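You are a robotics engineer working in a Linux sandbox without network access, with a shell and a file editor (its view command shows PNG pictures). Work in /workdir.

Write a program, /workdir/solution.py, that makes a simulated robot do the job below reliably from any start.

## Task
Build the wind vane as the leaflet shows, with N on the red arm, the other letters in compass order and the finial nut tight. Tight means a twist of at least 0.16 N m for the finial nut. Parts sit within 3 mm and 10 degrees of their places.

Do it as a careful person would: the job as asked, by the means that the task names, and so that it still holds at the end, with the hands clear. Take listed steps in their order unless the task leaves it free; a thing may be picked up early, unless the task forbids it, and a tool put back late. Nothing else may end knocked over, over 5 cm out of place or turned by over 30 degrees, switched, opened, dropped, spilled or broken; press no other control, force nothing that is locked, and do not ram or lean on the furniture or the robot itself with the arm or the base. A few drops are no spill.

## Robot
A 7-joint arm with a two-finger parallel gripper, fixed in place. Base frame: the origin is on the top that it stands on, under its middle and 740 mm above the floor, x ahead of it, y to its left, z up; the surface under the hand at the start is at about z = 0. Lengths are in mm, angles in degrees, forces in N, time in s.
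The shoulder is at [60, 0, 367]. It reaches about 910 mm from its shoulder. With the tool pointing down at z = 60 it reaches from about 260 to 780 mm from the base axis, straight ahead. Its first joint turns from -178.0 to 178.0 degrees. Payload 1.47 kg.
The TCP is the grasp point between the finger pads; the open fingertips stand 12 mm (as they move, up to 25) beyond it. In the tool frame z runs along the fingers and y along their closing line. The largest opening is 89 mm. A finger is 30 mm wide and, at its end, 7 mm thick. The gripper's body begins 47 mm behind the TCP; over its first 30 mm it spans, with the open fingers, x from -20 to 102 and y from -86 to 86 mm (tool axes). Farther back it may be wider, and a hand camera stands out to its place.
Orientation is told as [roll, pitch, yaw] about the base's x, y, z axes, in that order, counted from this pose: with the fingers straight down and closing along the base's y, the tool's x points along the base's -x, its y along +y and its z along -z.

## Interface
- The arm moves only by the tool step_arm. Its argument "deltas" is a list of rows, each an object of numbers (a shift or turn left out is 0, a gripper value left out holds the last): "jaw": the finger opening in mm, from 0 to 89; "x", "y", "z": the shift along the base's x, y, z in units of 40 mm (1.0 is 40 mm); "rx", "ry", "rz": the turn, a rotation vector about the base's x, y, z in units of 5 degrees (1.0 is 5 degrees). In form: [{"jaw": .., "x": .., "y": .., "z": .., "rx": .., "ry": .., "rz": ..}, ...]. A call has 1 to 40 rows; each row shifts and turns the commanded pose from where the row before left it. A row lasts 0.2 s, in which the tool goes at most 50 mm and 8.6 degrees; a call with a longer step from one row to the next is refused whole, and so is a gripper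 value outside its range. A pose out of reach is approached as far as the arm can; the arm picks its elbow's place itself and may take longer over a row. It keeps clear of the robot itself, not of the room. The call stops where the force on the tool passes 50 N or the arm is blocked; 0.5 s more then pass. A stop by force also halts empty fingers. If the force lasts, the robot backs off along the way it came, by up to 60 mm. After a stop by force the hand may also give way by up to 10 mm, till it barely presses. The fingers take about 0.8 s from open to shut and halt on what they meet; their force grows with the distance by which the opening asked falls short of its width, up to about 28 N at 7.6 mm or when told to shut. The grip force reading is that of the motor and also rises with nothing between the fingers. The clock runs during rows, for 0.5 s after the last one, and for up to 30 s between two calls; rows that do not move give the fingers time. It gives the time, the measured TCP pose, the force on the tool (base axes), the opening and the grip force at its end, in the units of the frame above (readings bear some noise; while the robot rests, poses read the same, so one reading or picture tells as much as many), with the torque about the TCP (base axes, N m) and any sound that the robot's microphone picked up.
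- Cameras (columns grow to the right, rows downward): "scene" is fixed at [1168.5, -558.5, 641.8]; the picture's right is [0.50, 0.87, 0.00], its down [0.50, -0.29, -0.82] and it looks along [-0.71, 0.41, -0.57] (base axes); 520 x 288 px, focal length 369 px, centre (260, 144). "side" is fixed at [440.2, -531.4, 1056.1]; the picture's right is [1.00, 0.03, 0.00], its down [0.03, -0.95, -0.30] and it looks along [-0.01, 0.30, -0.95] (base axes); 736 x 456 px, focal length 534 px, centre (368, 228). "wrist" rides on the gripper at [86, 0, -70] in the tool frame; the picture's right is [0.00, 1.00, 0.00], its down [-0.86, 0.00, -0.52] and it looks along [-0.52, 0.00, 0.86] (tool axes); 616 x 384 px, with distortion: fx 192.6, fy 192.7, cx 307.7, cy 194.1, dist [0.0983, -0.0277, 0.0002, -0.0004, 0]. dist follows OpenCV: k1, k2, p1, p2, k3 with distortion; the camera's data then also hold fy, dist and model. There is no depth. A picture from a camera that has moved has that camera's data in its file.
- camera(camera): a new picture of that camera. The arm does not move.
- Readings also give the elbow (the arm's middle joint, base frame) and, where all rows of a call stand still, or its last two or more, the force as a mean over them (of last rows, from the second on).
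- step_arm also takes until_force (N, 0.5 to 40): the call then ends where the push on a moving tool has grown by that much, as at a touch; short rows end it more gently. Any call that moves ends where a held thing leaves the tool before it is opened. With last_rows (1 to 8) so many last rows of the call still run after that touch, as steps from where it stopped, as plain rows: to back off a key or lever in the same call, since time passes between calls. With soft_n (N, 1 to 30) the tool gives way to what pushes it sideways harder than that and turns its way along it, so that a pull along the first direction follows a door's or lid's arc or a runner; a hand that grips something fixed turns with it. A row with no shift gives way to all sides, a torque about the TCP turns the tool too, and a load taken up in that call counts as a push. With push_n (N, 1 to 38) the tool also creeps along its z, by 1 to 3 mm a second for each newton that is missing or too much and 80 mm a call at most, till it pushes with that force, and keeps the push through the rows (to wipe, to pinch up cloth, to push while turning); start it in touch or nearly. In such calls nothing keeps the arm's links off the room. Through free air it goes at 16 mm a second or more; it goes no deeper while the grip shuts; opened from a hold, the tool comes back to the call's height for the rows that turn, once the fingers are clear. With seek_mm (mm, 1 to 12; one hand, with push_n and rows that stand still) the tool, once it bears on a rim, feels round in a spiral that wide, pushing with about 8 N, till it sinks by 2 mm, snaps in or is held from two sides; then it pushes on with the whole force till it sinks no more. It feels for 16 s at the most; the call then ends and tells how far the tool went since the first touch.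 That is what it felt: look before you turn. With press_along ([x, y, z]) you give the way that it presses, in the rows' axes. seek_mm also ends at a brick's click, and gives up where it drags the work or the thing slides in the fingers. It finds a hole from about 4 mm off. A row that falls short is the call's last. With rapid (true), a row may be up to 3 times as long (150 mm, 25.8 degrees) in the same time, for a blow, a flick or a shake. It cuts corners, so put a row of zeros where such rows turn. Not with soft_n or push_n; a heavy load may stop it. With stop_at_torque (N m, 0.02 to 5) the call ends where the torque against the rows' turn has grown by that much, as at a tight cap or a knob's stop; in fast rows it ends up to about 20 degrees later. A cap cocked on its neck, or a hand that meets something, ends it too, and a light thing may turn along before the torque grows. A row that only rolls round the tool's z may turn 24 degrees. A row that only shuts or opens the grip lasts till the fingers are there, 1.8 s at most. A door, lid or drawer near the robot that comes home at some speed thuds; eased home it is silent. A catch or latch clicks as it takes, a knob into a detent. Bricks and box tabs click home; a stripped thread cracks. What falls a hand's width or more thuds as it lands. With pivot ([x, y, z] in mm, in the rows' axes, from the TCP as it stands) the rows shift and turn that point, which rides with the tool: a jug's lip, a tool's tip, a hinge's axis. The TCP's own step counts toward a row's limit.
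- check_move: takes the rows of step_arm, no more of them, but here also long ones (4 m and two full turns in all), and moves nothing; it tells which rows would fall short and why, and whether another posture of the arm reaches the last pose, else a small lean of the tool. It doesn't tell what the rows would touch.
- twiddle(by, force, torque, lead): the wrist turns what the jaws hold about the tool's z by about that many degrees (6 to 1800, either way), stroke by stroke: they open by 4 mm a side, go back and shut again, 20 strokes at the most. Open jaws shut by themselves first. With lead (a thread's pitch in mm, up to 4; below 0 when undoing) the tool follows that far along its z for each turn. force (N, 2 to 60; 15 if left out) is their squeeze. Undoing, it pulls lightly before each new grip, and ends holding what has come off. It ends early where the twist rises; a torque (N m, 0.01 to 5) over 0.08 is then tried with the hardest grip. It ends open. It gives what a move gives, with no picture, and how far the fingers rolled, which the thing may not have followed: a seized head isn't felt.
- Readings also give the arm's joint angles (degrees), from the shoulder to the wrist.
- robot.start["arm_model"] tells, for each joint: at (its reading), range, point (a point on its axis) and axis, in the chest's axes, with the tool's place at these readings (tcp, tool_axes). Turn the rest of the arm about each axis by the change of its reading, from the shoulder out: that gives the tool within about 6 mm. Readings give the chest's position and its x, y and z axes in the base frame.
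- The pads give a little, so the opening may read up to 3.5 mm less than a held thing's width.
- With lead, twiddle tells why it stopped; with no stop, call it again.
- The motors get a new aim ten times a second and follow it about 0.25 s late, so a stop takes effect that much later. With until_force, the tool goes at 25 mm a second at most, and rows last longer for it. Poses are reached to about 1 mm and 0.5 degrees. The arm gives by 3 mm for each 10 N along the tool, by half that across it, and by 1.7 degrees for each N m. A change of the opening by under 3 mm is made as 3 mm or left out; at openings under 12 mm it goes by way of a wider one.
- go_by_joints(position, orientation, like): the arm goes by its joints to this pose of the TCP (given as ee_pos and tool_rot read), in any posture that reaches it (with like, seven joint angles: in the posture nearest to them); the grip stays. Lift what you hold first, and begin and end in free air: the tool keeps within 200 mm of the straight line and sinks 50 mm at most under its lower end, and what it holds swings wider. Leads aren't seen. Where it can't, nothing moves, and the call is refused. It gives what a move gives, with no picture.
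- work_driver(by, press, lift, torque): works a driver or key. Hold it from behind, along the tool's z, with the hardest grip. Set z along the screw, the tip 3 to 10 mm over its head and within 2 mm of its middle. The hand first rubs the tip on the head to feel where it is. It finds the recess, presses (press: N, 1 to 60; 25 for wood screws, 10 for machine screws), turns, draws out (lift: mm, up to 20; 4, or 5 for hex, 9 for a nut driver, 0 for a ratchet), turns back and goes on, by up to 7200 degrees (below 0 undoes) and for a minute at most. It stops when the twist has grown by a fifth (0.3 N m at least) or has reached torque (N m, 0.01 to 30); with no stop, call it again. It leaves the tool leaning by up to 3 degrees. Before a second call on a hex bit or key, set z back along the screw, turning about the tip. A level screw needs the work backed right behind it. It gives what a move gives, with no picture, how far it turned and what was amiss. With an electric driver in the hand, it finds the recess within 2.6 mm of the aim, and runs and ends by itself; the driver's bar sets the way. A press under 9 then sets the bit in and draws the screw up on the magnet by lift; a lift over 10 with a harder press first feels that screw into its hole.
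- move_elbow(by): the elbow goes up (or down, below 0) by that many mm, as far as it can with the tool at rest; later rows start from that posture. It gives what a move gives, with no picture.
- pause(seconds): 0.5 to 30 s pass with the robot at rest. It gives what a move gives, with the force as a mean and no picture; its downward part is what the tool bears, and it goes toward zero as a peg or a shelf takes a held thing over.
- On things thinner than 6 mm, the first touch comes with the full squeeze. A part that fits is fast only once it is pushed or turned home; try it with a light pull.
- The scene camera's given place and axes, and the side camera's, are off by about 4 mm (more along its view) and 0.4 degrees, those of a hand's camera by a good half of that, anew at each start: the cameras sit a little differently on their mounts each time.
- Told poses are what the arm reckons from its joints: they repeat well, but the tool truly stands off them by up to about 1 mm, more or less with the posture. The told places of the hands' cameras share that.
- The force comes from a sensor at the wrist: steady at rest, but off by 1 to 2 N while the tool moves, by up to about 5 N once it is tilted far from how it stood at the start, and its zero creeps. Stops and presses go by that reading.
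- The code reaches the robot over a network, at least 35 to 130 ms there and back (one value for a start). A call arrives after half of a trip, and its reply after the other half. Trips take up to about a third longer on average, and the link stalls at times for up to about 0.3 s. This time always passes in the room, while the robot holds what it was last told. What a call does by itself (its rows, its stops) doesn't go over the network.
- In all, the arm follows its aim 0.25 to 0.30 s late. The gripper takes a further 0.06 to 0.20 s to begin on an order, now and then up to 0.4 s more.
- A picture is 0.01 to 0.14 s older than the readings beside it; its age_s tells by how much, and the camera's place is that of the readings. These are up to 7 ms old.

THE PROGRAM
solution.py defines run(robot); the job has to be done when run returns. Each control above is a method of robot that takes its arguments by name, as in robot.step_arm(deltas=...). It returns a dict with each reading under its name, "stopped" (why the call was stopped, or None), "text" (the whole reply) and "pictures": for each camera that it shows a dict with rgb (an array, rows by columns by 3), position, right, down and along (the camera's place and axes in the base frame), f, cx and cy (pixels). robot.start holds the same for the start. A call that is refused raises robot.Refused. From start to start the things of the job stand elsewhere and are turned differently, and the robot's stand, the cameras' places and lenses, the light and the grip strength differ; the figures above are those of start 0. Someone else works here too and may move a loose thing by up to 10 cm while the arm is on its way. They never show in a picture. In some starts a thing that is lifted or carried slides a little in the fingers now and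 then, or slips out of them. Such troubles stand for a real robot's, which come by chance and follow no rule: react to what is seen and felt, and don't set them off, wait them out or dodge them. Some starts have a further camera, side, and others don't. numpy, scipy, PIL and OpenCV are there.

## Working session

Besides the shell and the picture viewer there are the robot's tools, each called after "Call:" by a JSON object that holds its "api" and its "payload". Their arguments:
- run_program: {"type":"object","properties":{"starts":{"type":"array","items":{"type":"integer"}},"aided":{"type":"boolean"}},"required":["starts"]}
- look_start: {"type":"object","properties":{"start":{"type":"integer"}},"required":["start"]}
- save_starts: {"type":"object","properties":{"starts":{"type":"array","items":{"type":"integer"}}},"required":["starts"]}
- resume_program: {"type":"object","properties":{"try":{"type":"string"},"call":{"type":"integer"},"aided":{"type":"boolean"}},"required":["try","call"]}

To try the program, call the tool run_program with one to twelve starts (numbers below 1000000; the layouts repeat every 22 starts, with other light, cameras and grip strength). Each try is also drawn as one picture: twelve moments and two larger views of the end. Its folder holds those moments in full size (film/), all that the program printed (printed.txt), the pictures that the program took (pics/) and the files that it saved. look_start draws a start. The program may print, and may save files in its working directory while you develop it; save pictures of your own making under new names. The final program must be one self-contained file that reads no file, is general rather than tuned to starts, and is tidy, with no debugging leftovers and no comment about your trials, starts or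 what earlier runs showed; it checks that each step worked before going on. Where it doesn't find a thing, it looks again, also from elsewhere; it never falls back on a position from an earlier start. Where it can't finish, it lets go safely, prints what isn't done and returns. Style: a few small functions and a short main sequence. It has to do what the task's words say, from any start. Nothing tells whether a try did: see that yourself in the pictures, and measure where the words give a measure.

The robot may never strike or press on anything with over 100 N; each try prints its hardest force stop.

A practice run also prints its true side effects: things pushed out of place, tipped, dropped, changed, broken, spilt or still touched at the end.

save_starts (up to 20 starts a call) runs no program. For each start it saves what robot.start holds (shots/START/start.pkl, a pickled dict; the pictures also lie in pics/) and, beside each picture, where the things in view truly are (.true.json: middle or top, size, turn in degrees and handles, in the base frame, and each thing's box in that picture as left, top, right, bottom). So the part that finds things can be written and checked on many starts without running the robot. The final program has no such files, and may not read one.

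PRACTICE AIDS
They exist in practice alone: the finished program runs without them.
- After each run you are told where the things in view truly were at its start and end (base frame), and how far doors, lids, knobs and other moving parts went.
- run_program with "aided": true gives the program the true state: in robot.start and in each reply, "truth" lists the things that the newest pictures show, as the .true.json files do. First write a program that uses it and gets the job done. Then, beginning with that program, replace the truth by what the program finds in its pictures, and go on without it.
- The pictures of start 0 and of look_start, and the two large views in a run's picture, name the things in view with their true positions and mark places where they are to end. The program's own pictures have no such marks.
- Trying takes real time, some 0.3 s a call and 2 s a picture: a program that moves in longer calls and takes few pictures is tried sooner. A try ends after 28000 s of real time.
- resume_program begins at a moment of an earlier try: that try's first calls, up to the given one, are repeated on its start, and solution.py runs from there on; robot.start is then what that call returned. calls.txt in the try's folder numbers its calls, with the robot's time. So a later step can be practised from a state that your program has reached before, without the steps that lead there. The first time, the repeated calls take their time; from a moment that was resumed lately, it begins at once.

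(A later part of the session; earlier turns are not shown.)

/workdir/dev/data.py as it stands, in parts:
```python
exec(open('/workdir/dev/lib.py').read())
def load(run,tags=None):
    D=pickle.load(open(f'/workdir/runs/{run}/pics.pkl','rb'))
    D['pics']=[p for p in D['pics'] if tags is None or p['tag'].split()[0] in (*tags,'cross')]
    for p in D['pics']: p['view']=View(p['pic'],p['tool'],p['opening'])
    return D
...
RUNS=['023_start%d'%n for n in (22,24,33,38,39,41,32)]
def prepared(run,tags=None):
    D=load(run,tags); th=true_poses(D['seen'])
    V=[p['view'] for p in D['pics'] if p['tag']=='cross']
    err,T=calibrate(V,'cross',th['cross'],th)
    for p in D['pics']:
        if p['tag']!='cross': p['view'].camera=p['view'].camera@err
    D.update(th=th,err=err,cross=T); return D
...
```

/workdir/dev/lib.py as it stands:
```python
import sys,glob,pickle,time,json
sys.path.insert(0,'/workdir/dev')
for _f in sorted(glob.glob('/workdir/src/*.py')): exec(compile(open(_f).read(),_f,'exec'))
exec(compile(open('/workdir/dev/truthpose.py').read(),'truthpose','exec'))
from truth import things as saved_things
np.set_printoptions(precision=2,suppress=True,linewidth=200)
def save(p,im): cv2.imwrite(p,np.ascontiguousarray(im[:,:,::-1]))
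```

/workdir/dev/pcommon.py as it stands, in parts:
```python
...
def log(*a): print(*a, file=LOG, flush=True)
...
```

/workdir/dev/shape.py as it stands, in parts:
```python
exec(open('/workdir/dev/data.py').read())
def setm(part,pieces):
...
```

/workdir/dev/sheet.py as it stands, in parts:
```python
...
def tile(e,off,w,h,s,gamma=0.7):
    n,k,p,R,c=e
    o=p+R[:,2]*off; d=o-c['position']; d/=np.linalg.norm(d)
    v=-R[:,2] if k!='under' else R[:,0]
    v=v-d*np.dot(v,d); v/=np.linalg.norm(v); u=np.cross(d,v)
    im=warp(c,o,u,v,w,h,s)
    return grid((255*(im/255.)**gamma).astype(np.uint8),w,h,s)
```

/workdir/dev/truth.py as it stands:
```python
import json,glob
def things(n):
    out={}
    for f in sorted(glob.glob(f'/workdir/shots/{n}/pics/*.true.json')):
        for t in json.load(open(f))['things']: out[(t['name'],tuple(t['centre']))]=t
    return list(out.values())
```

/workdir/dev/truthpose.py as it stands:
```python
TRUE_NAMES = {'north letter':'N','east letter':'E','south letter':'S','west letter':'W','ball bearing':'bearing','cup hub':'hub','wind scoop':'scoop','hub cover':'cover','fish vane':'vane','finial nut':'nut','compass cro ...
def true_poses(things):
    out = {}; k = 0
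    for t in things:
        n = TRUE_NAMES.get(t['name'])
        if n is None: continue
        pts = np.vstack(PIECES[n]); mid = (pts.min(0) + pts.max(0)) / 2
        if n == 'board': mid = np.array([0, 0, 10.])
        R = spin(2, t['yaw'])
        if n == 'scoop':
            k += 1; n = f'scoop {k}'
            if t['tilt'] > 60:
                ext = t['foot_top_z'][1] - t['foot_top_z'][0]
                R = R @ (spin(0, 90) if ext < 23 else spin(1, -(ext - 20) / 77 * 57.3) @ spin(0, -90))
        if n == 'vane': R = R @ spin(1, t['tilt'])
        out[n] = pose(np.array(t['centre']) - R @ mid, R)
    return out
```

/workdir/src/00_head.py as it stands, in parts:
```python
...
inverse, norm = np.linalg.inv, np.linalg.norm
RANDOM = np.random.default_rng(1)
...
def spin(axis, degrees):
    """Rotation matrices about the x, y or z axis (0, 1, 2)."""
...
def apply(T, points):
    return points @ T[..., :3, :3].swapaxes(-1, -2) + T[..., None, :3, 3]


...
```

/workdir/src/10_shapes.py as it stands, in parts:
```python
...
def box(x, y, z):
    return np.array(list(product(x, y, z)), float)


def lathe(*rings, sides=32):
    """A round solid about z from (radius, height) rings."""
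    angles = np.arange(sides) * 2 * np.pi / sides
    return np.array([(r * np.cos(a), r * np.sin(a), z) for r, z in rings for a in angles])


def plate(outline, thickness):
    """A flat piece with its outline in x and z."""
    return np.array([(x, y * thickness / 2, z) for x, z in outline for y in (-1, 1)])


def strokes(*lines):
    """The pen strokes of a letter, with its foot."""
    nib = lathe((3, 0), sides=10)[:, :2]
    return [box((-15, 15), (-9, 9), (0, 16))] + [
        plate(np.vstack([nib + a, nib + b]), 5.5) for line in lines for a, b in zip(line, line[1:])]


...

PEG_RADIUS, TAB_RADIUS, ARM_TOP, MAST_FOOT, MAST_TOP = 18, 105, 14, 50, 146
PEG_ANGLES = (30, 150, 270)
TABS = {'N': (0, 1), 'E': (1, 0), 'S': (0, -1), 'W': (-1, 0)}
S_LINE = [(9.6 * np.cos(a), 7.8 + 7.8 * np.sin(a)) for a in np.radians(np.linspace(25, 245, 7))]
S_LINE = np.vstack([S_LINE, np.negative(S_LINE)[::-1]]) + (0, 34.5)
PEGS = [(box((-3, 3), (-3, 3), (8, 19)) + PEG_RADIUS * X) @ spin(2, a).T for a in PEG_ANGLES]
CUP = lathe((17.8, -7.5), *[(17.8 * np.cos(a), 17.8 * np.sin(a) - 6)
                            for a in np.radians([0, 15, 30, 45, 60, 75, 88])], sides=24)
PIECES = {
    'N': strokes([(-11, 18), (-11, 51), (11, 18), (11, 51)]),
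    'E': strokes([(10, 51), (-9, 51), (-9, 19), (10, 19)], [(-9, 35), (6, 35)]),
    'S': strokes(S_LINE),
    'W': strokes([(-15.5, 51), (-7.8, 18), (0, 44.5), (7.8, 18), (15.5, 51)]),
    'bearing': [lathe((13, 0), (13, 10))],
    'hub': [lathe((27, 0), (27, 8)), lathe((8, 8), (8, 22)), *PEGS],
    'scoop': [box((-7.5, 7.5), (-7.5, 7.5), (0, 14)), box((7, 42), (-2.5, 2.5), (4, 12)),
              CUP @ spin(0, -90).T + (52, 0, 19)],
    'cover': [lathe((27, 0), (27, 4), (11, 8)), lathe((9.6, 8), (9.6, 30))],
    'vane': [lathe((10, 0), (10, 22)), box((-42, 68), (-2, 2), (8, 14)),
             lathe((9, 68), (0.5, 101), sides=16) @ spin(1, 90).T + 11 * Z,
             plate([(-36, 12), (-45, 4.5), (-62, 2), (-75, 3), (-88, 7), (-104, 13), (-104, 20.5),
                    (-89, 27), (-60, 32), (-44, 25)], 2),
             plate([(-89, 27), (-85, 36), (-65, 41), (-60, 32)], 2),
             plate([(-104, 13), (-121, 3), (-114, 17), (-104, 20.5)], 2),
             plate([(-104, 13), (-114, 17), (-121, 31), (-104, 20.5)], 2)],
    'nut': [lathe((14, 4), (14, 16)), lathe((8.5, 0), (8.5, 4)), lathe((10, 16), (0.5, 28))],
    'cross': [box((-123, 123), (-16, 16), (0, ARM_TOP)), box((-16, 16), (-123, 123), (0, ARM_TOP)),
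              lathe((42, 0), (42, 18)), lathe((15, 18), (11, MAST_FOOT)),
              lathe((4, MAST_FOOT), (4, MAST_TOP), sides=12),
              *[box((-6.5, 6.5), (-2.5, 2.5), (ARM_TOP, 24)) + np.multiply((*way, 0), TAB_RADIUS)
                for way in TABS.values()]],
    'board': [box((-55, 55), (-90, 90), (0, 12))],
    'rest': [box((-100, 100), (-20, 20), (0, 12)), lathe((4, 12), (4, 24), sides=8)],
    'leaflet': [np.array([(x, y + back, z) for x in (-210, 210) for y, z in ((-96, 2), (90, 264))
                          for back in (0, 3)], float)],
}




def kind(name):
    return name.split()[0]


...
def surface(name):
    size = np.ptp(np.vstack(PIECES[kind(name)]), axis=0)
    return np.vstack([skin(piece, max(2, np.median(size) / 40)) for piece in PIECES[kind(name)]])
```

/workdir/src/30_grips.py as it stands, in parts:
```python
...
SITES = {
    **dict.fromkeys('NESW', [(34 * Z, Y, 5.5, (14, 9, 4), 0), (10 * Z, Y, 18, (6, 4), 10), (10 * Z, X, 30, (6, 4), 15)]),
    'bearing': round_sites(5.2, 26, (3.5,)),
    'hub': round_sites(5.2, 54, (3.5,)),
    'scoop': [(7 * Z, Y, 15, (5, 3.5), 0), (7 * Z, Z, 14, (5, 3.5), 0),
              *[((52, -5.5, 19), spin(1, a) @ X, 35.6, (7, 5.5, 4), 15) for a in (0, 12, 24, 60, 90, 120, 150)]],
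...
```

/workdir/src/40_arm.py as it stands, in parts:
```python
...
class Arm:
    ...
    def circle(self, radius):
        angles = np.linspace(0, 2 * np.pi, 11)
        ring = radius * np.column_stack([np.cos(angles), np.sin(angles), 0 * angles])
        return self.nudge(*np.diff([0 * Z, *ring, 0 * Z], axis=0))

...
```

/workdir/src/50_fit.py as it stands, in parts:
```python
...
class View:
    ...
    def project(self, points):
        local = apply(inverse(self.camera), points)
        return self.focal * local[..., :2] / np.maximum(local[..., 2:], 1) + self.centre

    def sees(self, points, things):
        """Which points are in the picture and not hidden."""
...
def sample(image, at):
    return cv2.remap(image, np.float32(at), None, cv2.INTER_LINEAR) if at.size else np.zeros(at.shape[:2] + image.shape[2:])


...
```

View /tmp/a.png

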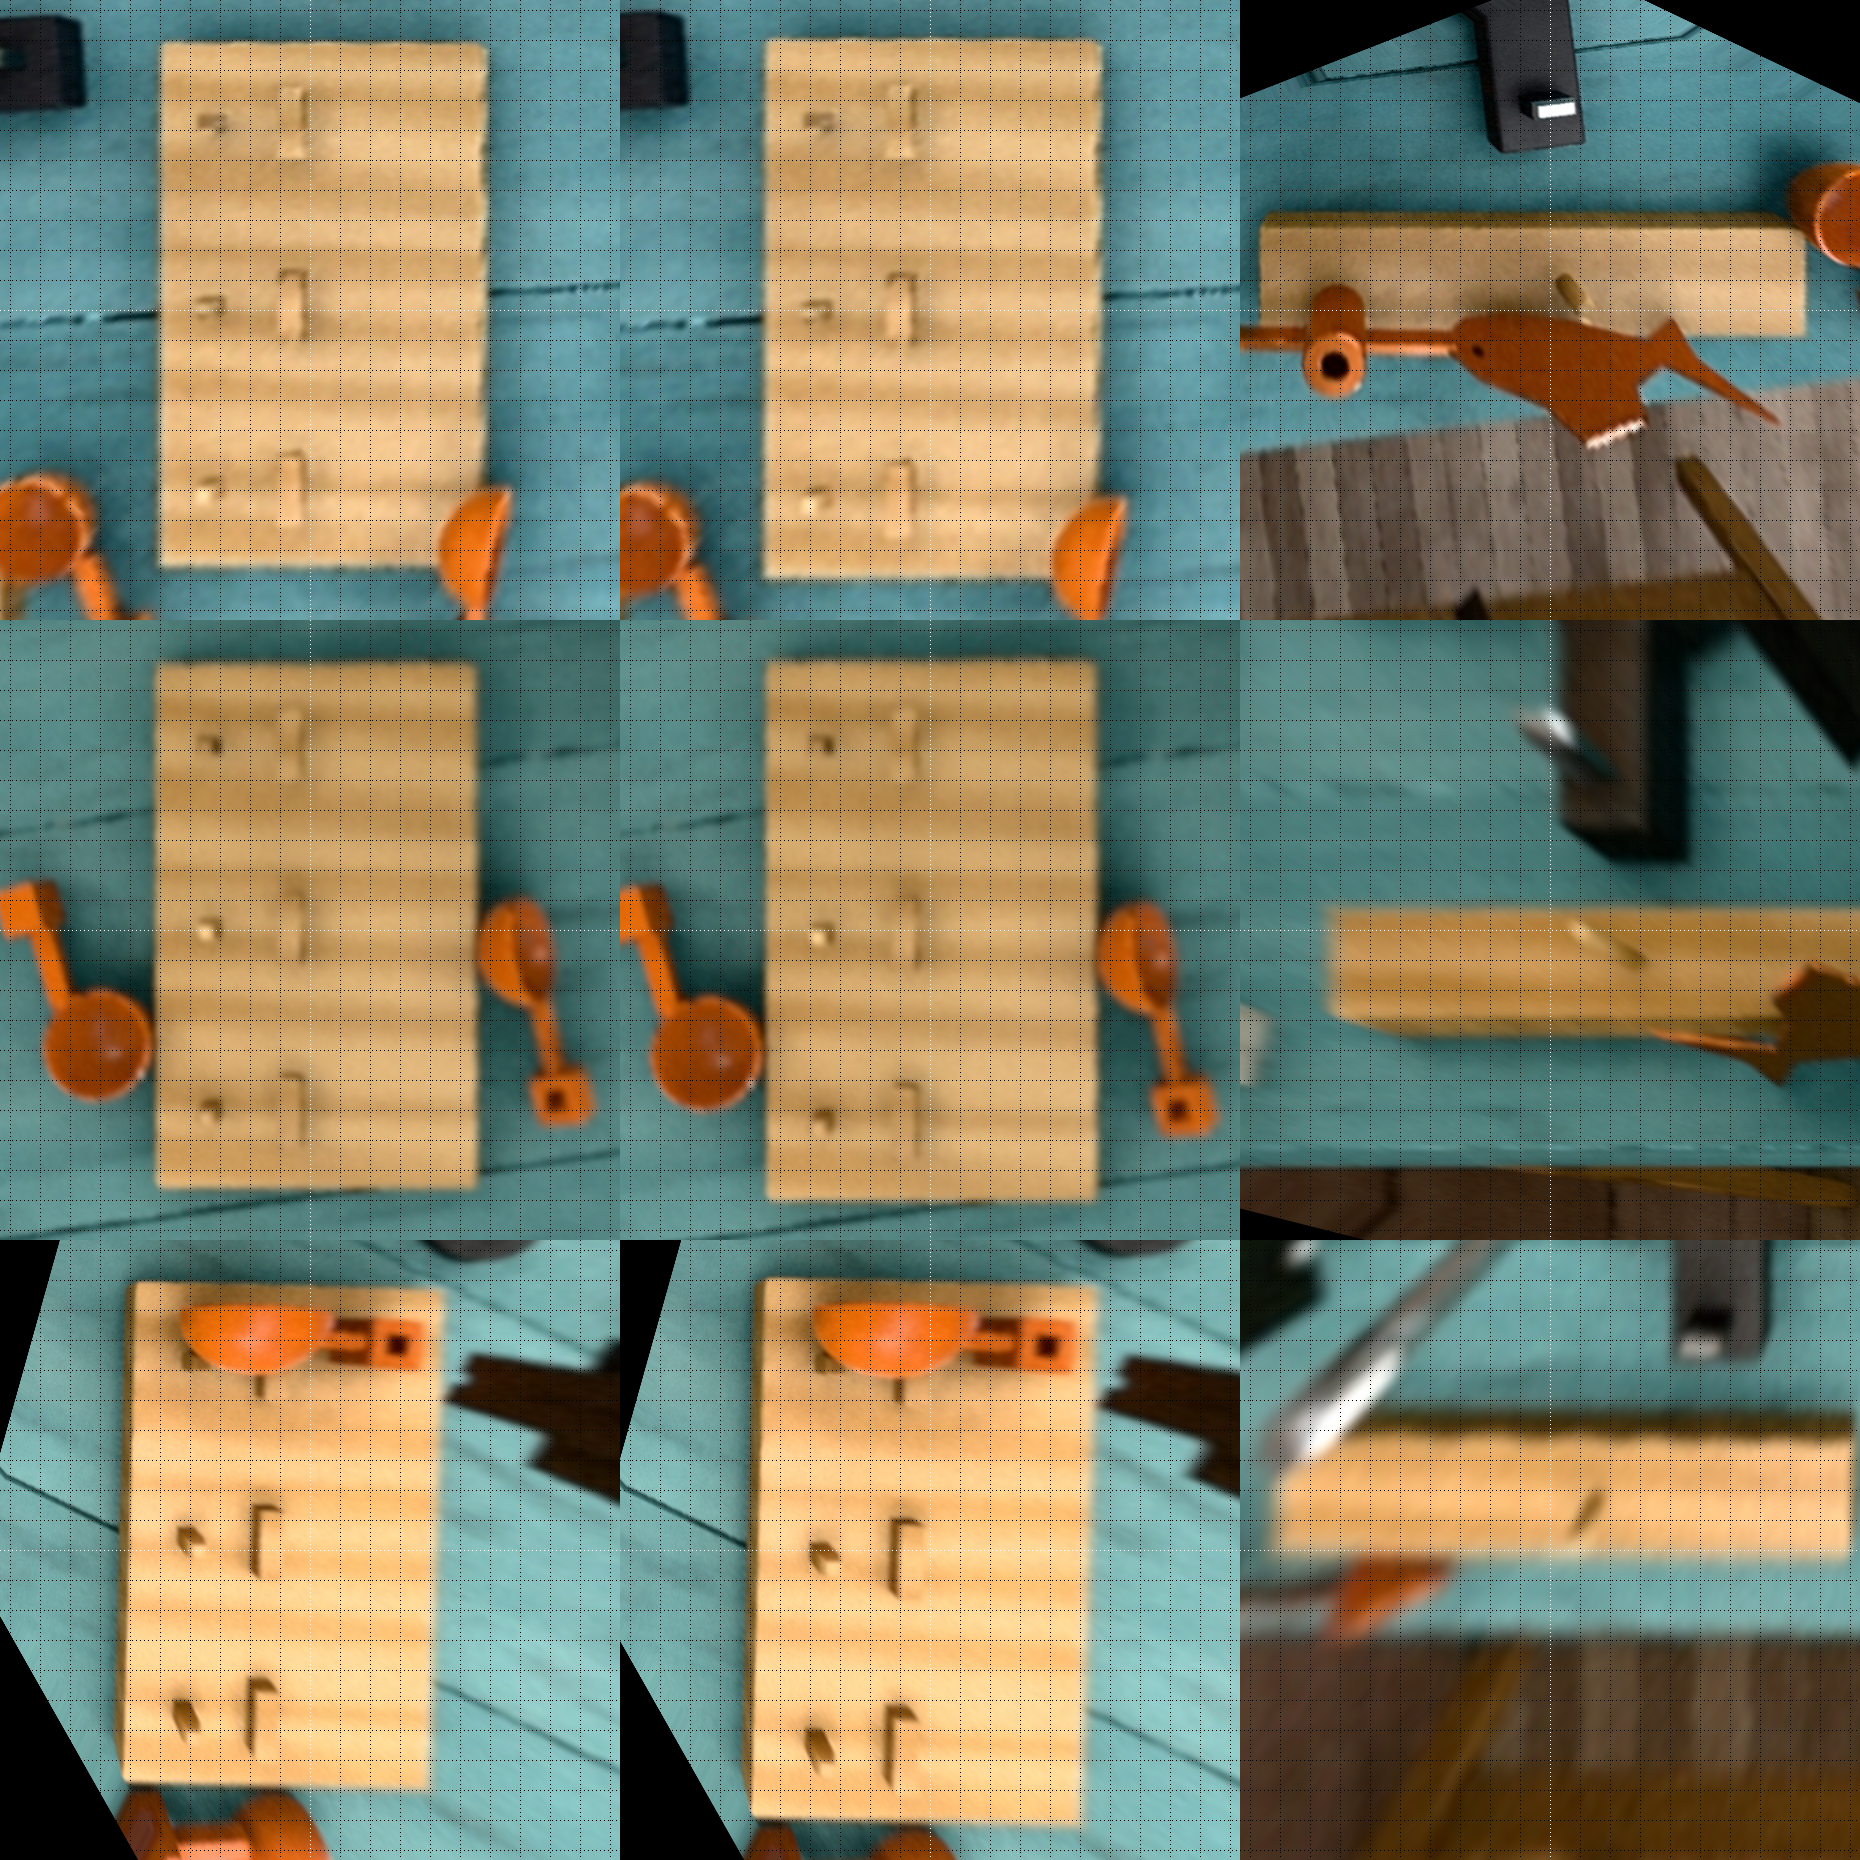

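View /tmp/b.png

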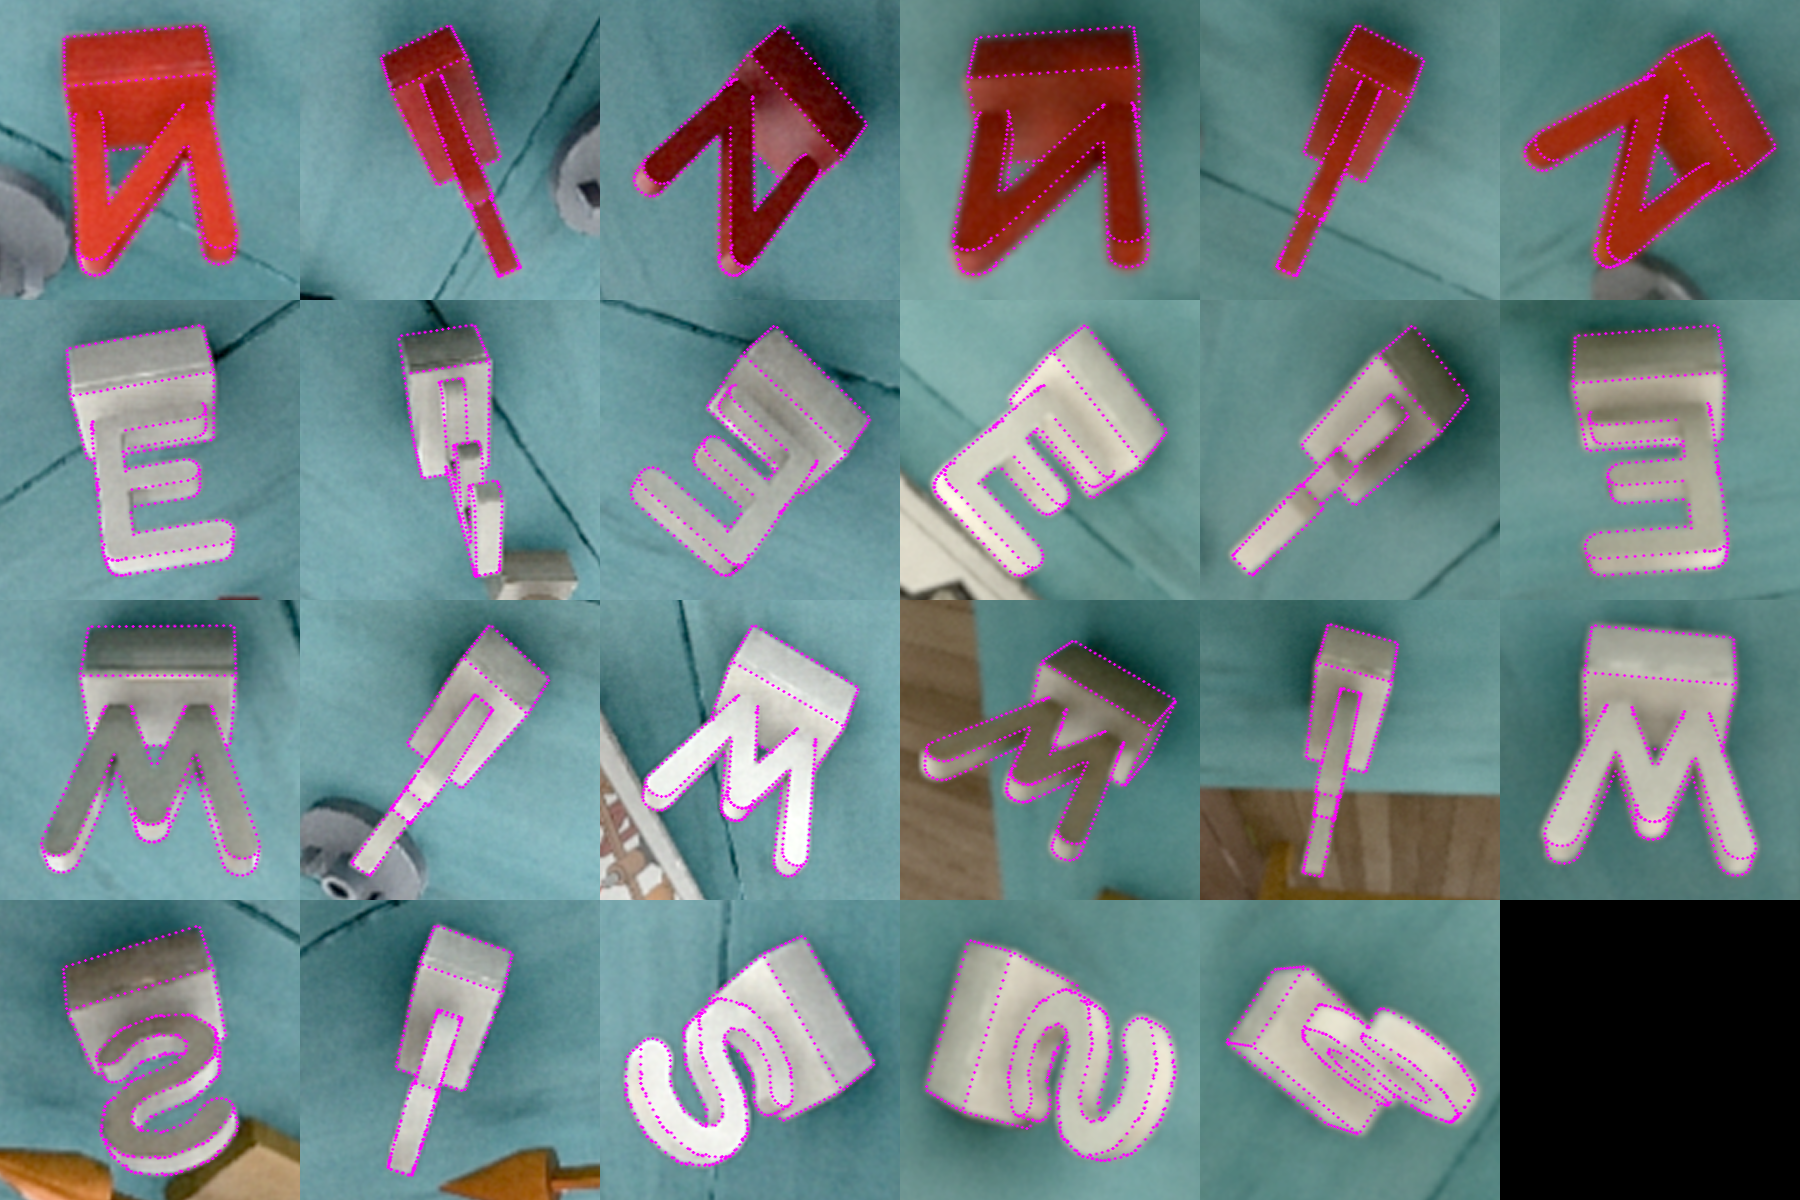

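```bash
cd /workdir && python - <<'E'
s=open('src/10_shapes.py').read()
a=s.index("PEG_RADIUS, TAB_RADIUS"); b=s.index("def kind(name)")
s=s[:a]+'''PEG_RADIUS, TAB_RADIUS, ARM_TOP, MAST_FOOT, MAST_TOP = 18, 105, 14, 50, 146
PEG_ANGLES = (30, 150, 270)
TABS = {'N': (0, 1), 'E': (1, 0), 'W': (-1, 0), 'S': (0, -1)}
S_LINE = [(9.8 * np.cos(a), 7.8 + 7.9 * np.sin(a)) for a in np.radians(np.linspace(25, 245, 7))]
S_LINE = np.vstack([S_LINE, np.negative(S_LINE)[::-1]]) + (0, 34.5)
PEG = np.vstack([box((-3, 3), (-3, 3), (8, 17.5)), box((-2.1, 2.1), (-2.1, 2.1), [19.5])])
CUP = lathe((17.9, -1.5), *[(17.9 * np.cos(a), 17.9 * np.sin(a)) for a in np.radians([0, 15, 30, 45, 60, 75, 88])], sides=24)
PIECES = {
    'N': strokes([(-11, 18), (-11, 51), (11, 18), (11, 51)]),
    'E': strokes([(10, 51), (-9, 51), (-9, 18), (10, 18)], [(-9, 34.5), (6, 34.5)]),
    'S': strokes(S_LINE),
    'W': strokes([(-15.6, 51), (-8, 18), (0, 44.3), (8, 18), (15.6, 51)]),
    'bearing': [lathe((12.9, 0.3), (12.9, 9.7)),
                *[lathe((r, -0.3 * i), (r, 10 + 0.3 * i)) for i, r in enumerate((9.8, 6.7, 4.3))]],
    'hub': [lathe((27.1, 0), (27.1, 8)), lathe((7.5, 8), (7.5, 22)), lathe((4.3, -0.3), (4.3, 22.3)),
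            *[(PEG + PEG_RADIUS * X) @ spin(2, a).T for a in PEG_ANGLES]],
    'scoop': [box((-7.8, 7.8), (-7.6, 7.6), (0, 14)), box((-3.3, 3.3), (-3.3, 3.3), (-0.3, 14.3)),
              box((7, 38), (-2.7, 1.8), (5.1, 12.7)), CUP @ spin(0, -90).T + (51.7, -5.8, 18.9)],
    'cover': [lathe((27.2, 0), (27.2, 4.5), (11, 8)), lathe((9.6, 8), (9.6, 30)), lathe((4.5, 29), (4.5, 30.3))],
    'vane': [lathe((9.7, 0), (9.7, 22)), box((-42, 67), (-1.9, 1.9), (9.3, 14.3)),
             lathe((10.2, 67), (0.5, 103), sides=16) @ spin(1, 90).T + 11 * Z,
             plate([(-34, 12.6), (-46, 4.4), (-63, 1.4), (-87, 5.8), (-105, 12.3), (-105, 19.7),
                    (-90.5, 27), (-60.5, 32), (-44.5, 25)], 2.6),
             plate([(-90.5, 27), (-85.3, 36), (-66, 41), (-60.5, 32)], 2.6),
             plate([(-105, 12.3), (-121, 3.8), (-116, 18.5), (-105, 19.7)], 2.6),
             plate([(-105, 12.3), (-116, 18.5), (-121.5, 34), (-105, 19.7)], 2.6)],
    'nut': [lathe((14.1, 4), (14.1, 14)), lathe((8.5, 0), (8.5, 4)), lathe((11.3, 14), (0.5, 28.6))],
    'cross': [box((-123, 123), (-15.5, 15.5), (0, 13.5)), box((-15.5, 15.5), (-123, 123), (0, 13.5)),
              lathe((43.4, 0), (43.4, 16)), lathe((15.2, 16), (11, MAST_FOOT)),
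              lathe((4, MAST_FOOT), (4, MAST_TOP), sides=12),
              *[box((-6.4, 6.4), (-2.4, 2.4), (13, 25.4)) + np.multiply((*way, 0), TAB_RADIUS)
                for way in TABS.values()]],
    'board': [box((-55, 55), (-90, 90), (0, 12)),
              *[piece + y * Y for y in (-60, 0, 60)
                for piece in (box((-38, -32), (-3, 3), (12, 20)), box((-14, -6), (-12, 12), (12, 17)))]],
    'rest': [box((-100, 100), (-20, 20), (0, 12)), lathe((3.5, 12), (3.5, 24), sides=8) + 10 * X],
    'leaflet': [np.array([(x, y + back, z) for x in (-210, 210) for y, z in ((-96, 2), (90, 264))
                          for back in (0, 3)], float)],
}


'''+s[b:]
s=s.replace("nib + b]), 5.5)","nib + b]), 5)")
open('src/10_shapes.py','w').write(s)
E
cat > /tmp/d.py <<'E'
exec(open('/workdir/dev/data.py').read())
out={}
for r in RUNS:
    D=prepared(r,('low',*SITES))
    for p in D['pics']:
        v=p['view']; th=true_poses(p['truth']); rgb=np.float32(v.rgb)
        teal=(rgb[...,1]>1.15*rgb[...,0])&(rgb[...,2]>1.1*rgb[...,0])&(v.valid>0)
        if teal.sum()<2000: continue
        m=np.median(rgb[teal],0)
        if p['tag']=='cross': print(r,m)
        for k,T in [*th.items(),('table',D['cross'])]:
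            if k=='table': P=apply(T,RANDOM.uniform((-400,-200,0),(400,200,0),(300,3)))
            else:
                P=surface(k); P=P[RANDOM.choice(len(P),60)]; P=apply(T,P)
            if kind(k)=='scoop' and k!='table':
                P=apply(T,RANDOM.normal(0,3,(40,3))+(52,0,19))
            uv=v.project(P); ok=v.sees(P,{a:b for a,b in th.items() if a!=k})
            if k!='table':
                mask=np.zeros(v.valid.shape,np.uint8)
                for pc in PIECES[kind(k)]: cv2.fillConvexPoly(mask,cv2.convexHull(v.project(apply(T,pc)).clip(-3000,3000).astype(np.int32)),1)
                mask=cv2.erode(mask,np.ones((5,5))); ok&=sample(mask,uv[None])[0]>0
            ok&=norm(P-v.camera[:3,3],axis=1)<450
            if ok.any(): out.setdefault(kind(k),[]).append(np.hstack([sample(v.rgb,uv[None,ok])[0],np.tile(m,(ok.sum(),1)),np.full((ok.sum(),1),RUNS.index(r))]))
pickle.dump({k:np.vstack(v) for k,v in out.items()},open('/workdir/dev/colours.pkl','wb'))
E
python /tmp/d.py
```

```text
023_start22 [ 83. 134. 141.]
023_start22 [103. 158. 165.]
023_start22 [ 85. 136. 143.]
023_start22 [ 87. 140. 147.]
023_start24 [ 73. 117. 114.]
023_start24 [ 77. 124. 120.]
023_start24 [ 75. 121. 118.]
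023_start24 [ 79. 126. 122.]
023_start33 [105. 155. 152.]
023_start33 [102. 148. 145.]
023_start33 [105. 156. 153.]
023_start33 [101. 148. 145.]
023_start38 [ 59. 101. 101.]
023_start38 [59. 98. 98.]
023_start38 [60. 99. 99.]
023_start38 [56. 93. 94.]
023_start39 [105. 149. 138.]
023_start39 [106. 150. 140.]
023_start39 [103. 147. 136.]
023_start39 [ 93. 133. 123.]
023_start41 [ 90. 138. 136.]
023_start41 [ 83. 127. 127.]
023_start41 [ 88. 138. 137.]
023_start41 [ 86. 132. 130.]
023_start32 [ 71. 104.  91.]
023_start32 [ 84. 121. 107.]
023_start32 [ 79. 116. 103.]
023_start32 [ 80. 116. 103.]
```

```bash
cd /workdir && cat > /tmp/e.py <<'E'
exec(open('/workdir/dev/lib.py').read())
C=pickle.load(open('/workdir/dev/colours.pkl','rb')); ims=[]
for k,a in C.items():
    L=np.log((a[:,:3]+8)/(a[:,3:6]+8)); u,v,l=L[:,0]-L[:,1],L[:,1]-L[:,2],L[:,1]
    im=np.full((300,600,3),255,np.uint8)
    for t in np.arange(-.5,3,.5):
        x=int((t+.5)*100); im[:,x%300]=200 if t else 0; im[:,300+x%300]=200 if t else 0
    for t in np.arange(-.5,2.5,.5): im[299-int((t+.5)*100),:300]=200 if t else 0
    for t in np.arange(-2,1,.5): im[299-int((t+2)*100),300:]=200 if t else 0
    for uu,vv,ll,c in zip(u,v,l,a[:,:3]):
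        c=(c*.85).tolist()
        cv2.circle(im,(int((uu+.5)*100),299-int((vv+.5)*100)),1,c,-1); cv2.circle(im,(300+int((uu+.5)*100),299-int((ll+2)*100)),1,c,-1)
    cv2.putText(im,k,(200,20),0,.7,(0,0,0),2); ims.append(im)
while len(ims)%3: ims.append(0*ims[0])
save('/tmp/a.png',np.vstack([np.hstack(ims[i:i+3]) for i in range(0,len(ims),3)]))
E
python /tmp/e.py
```

```text
(no output)
```

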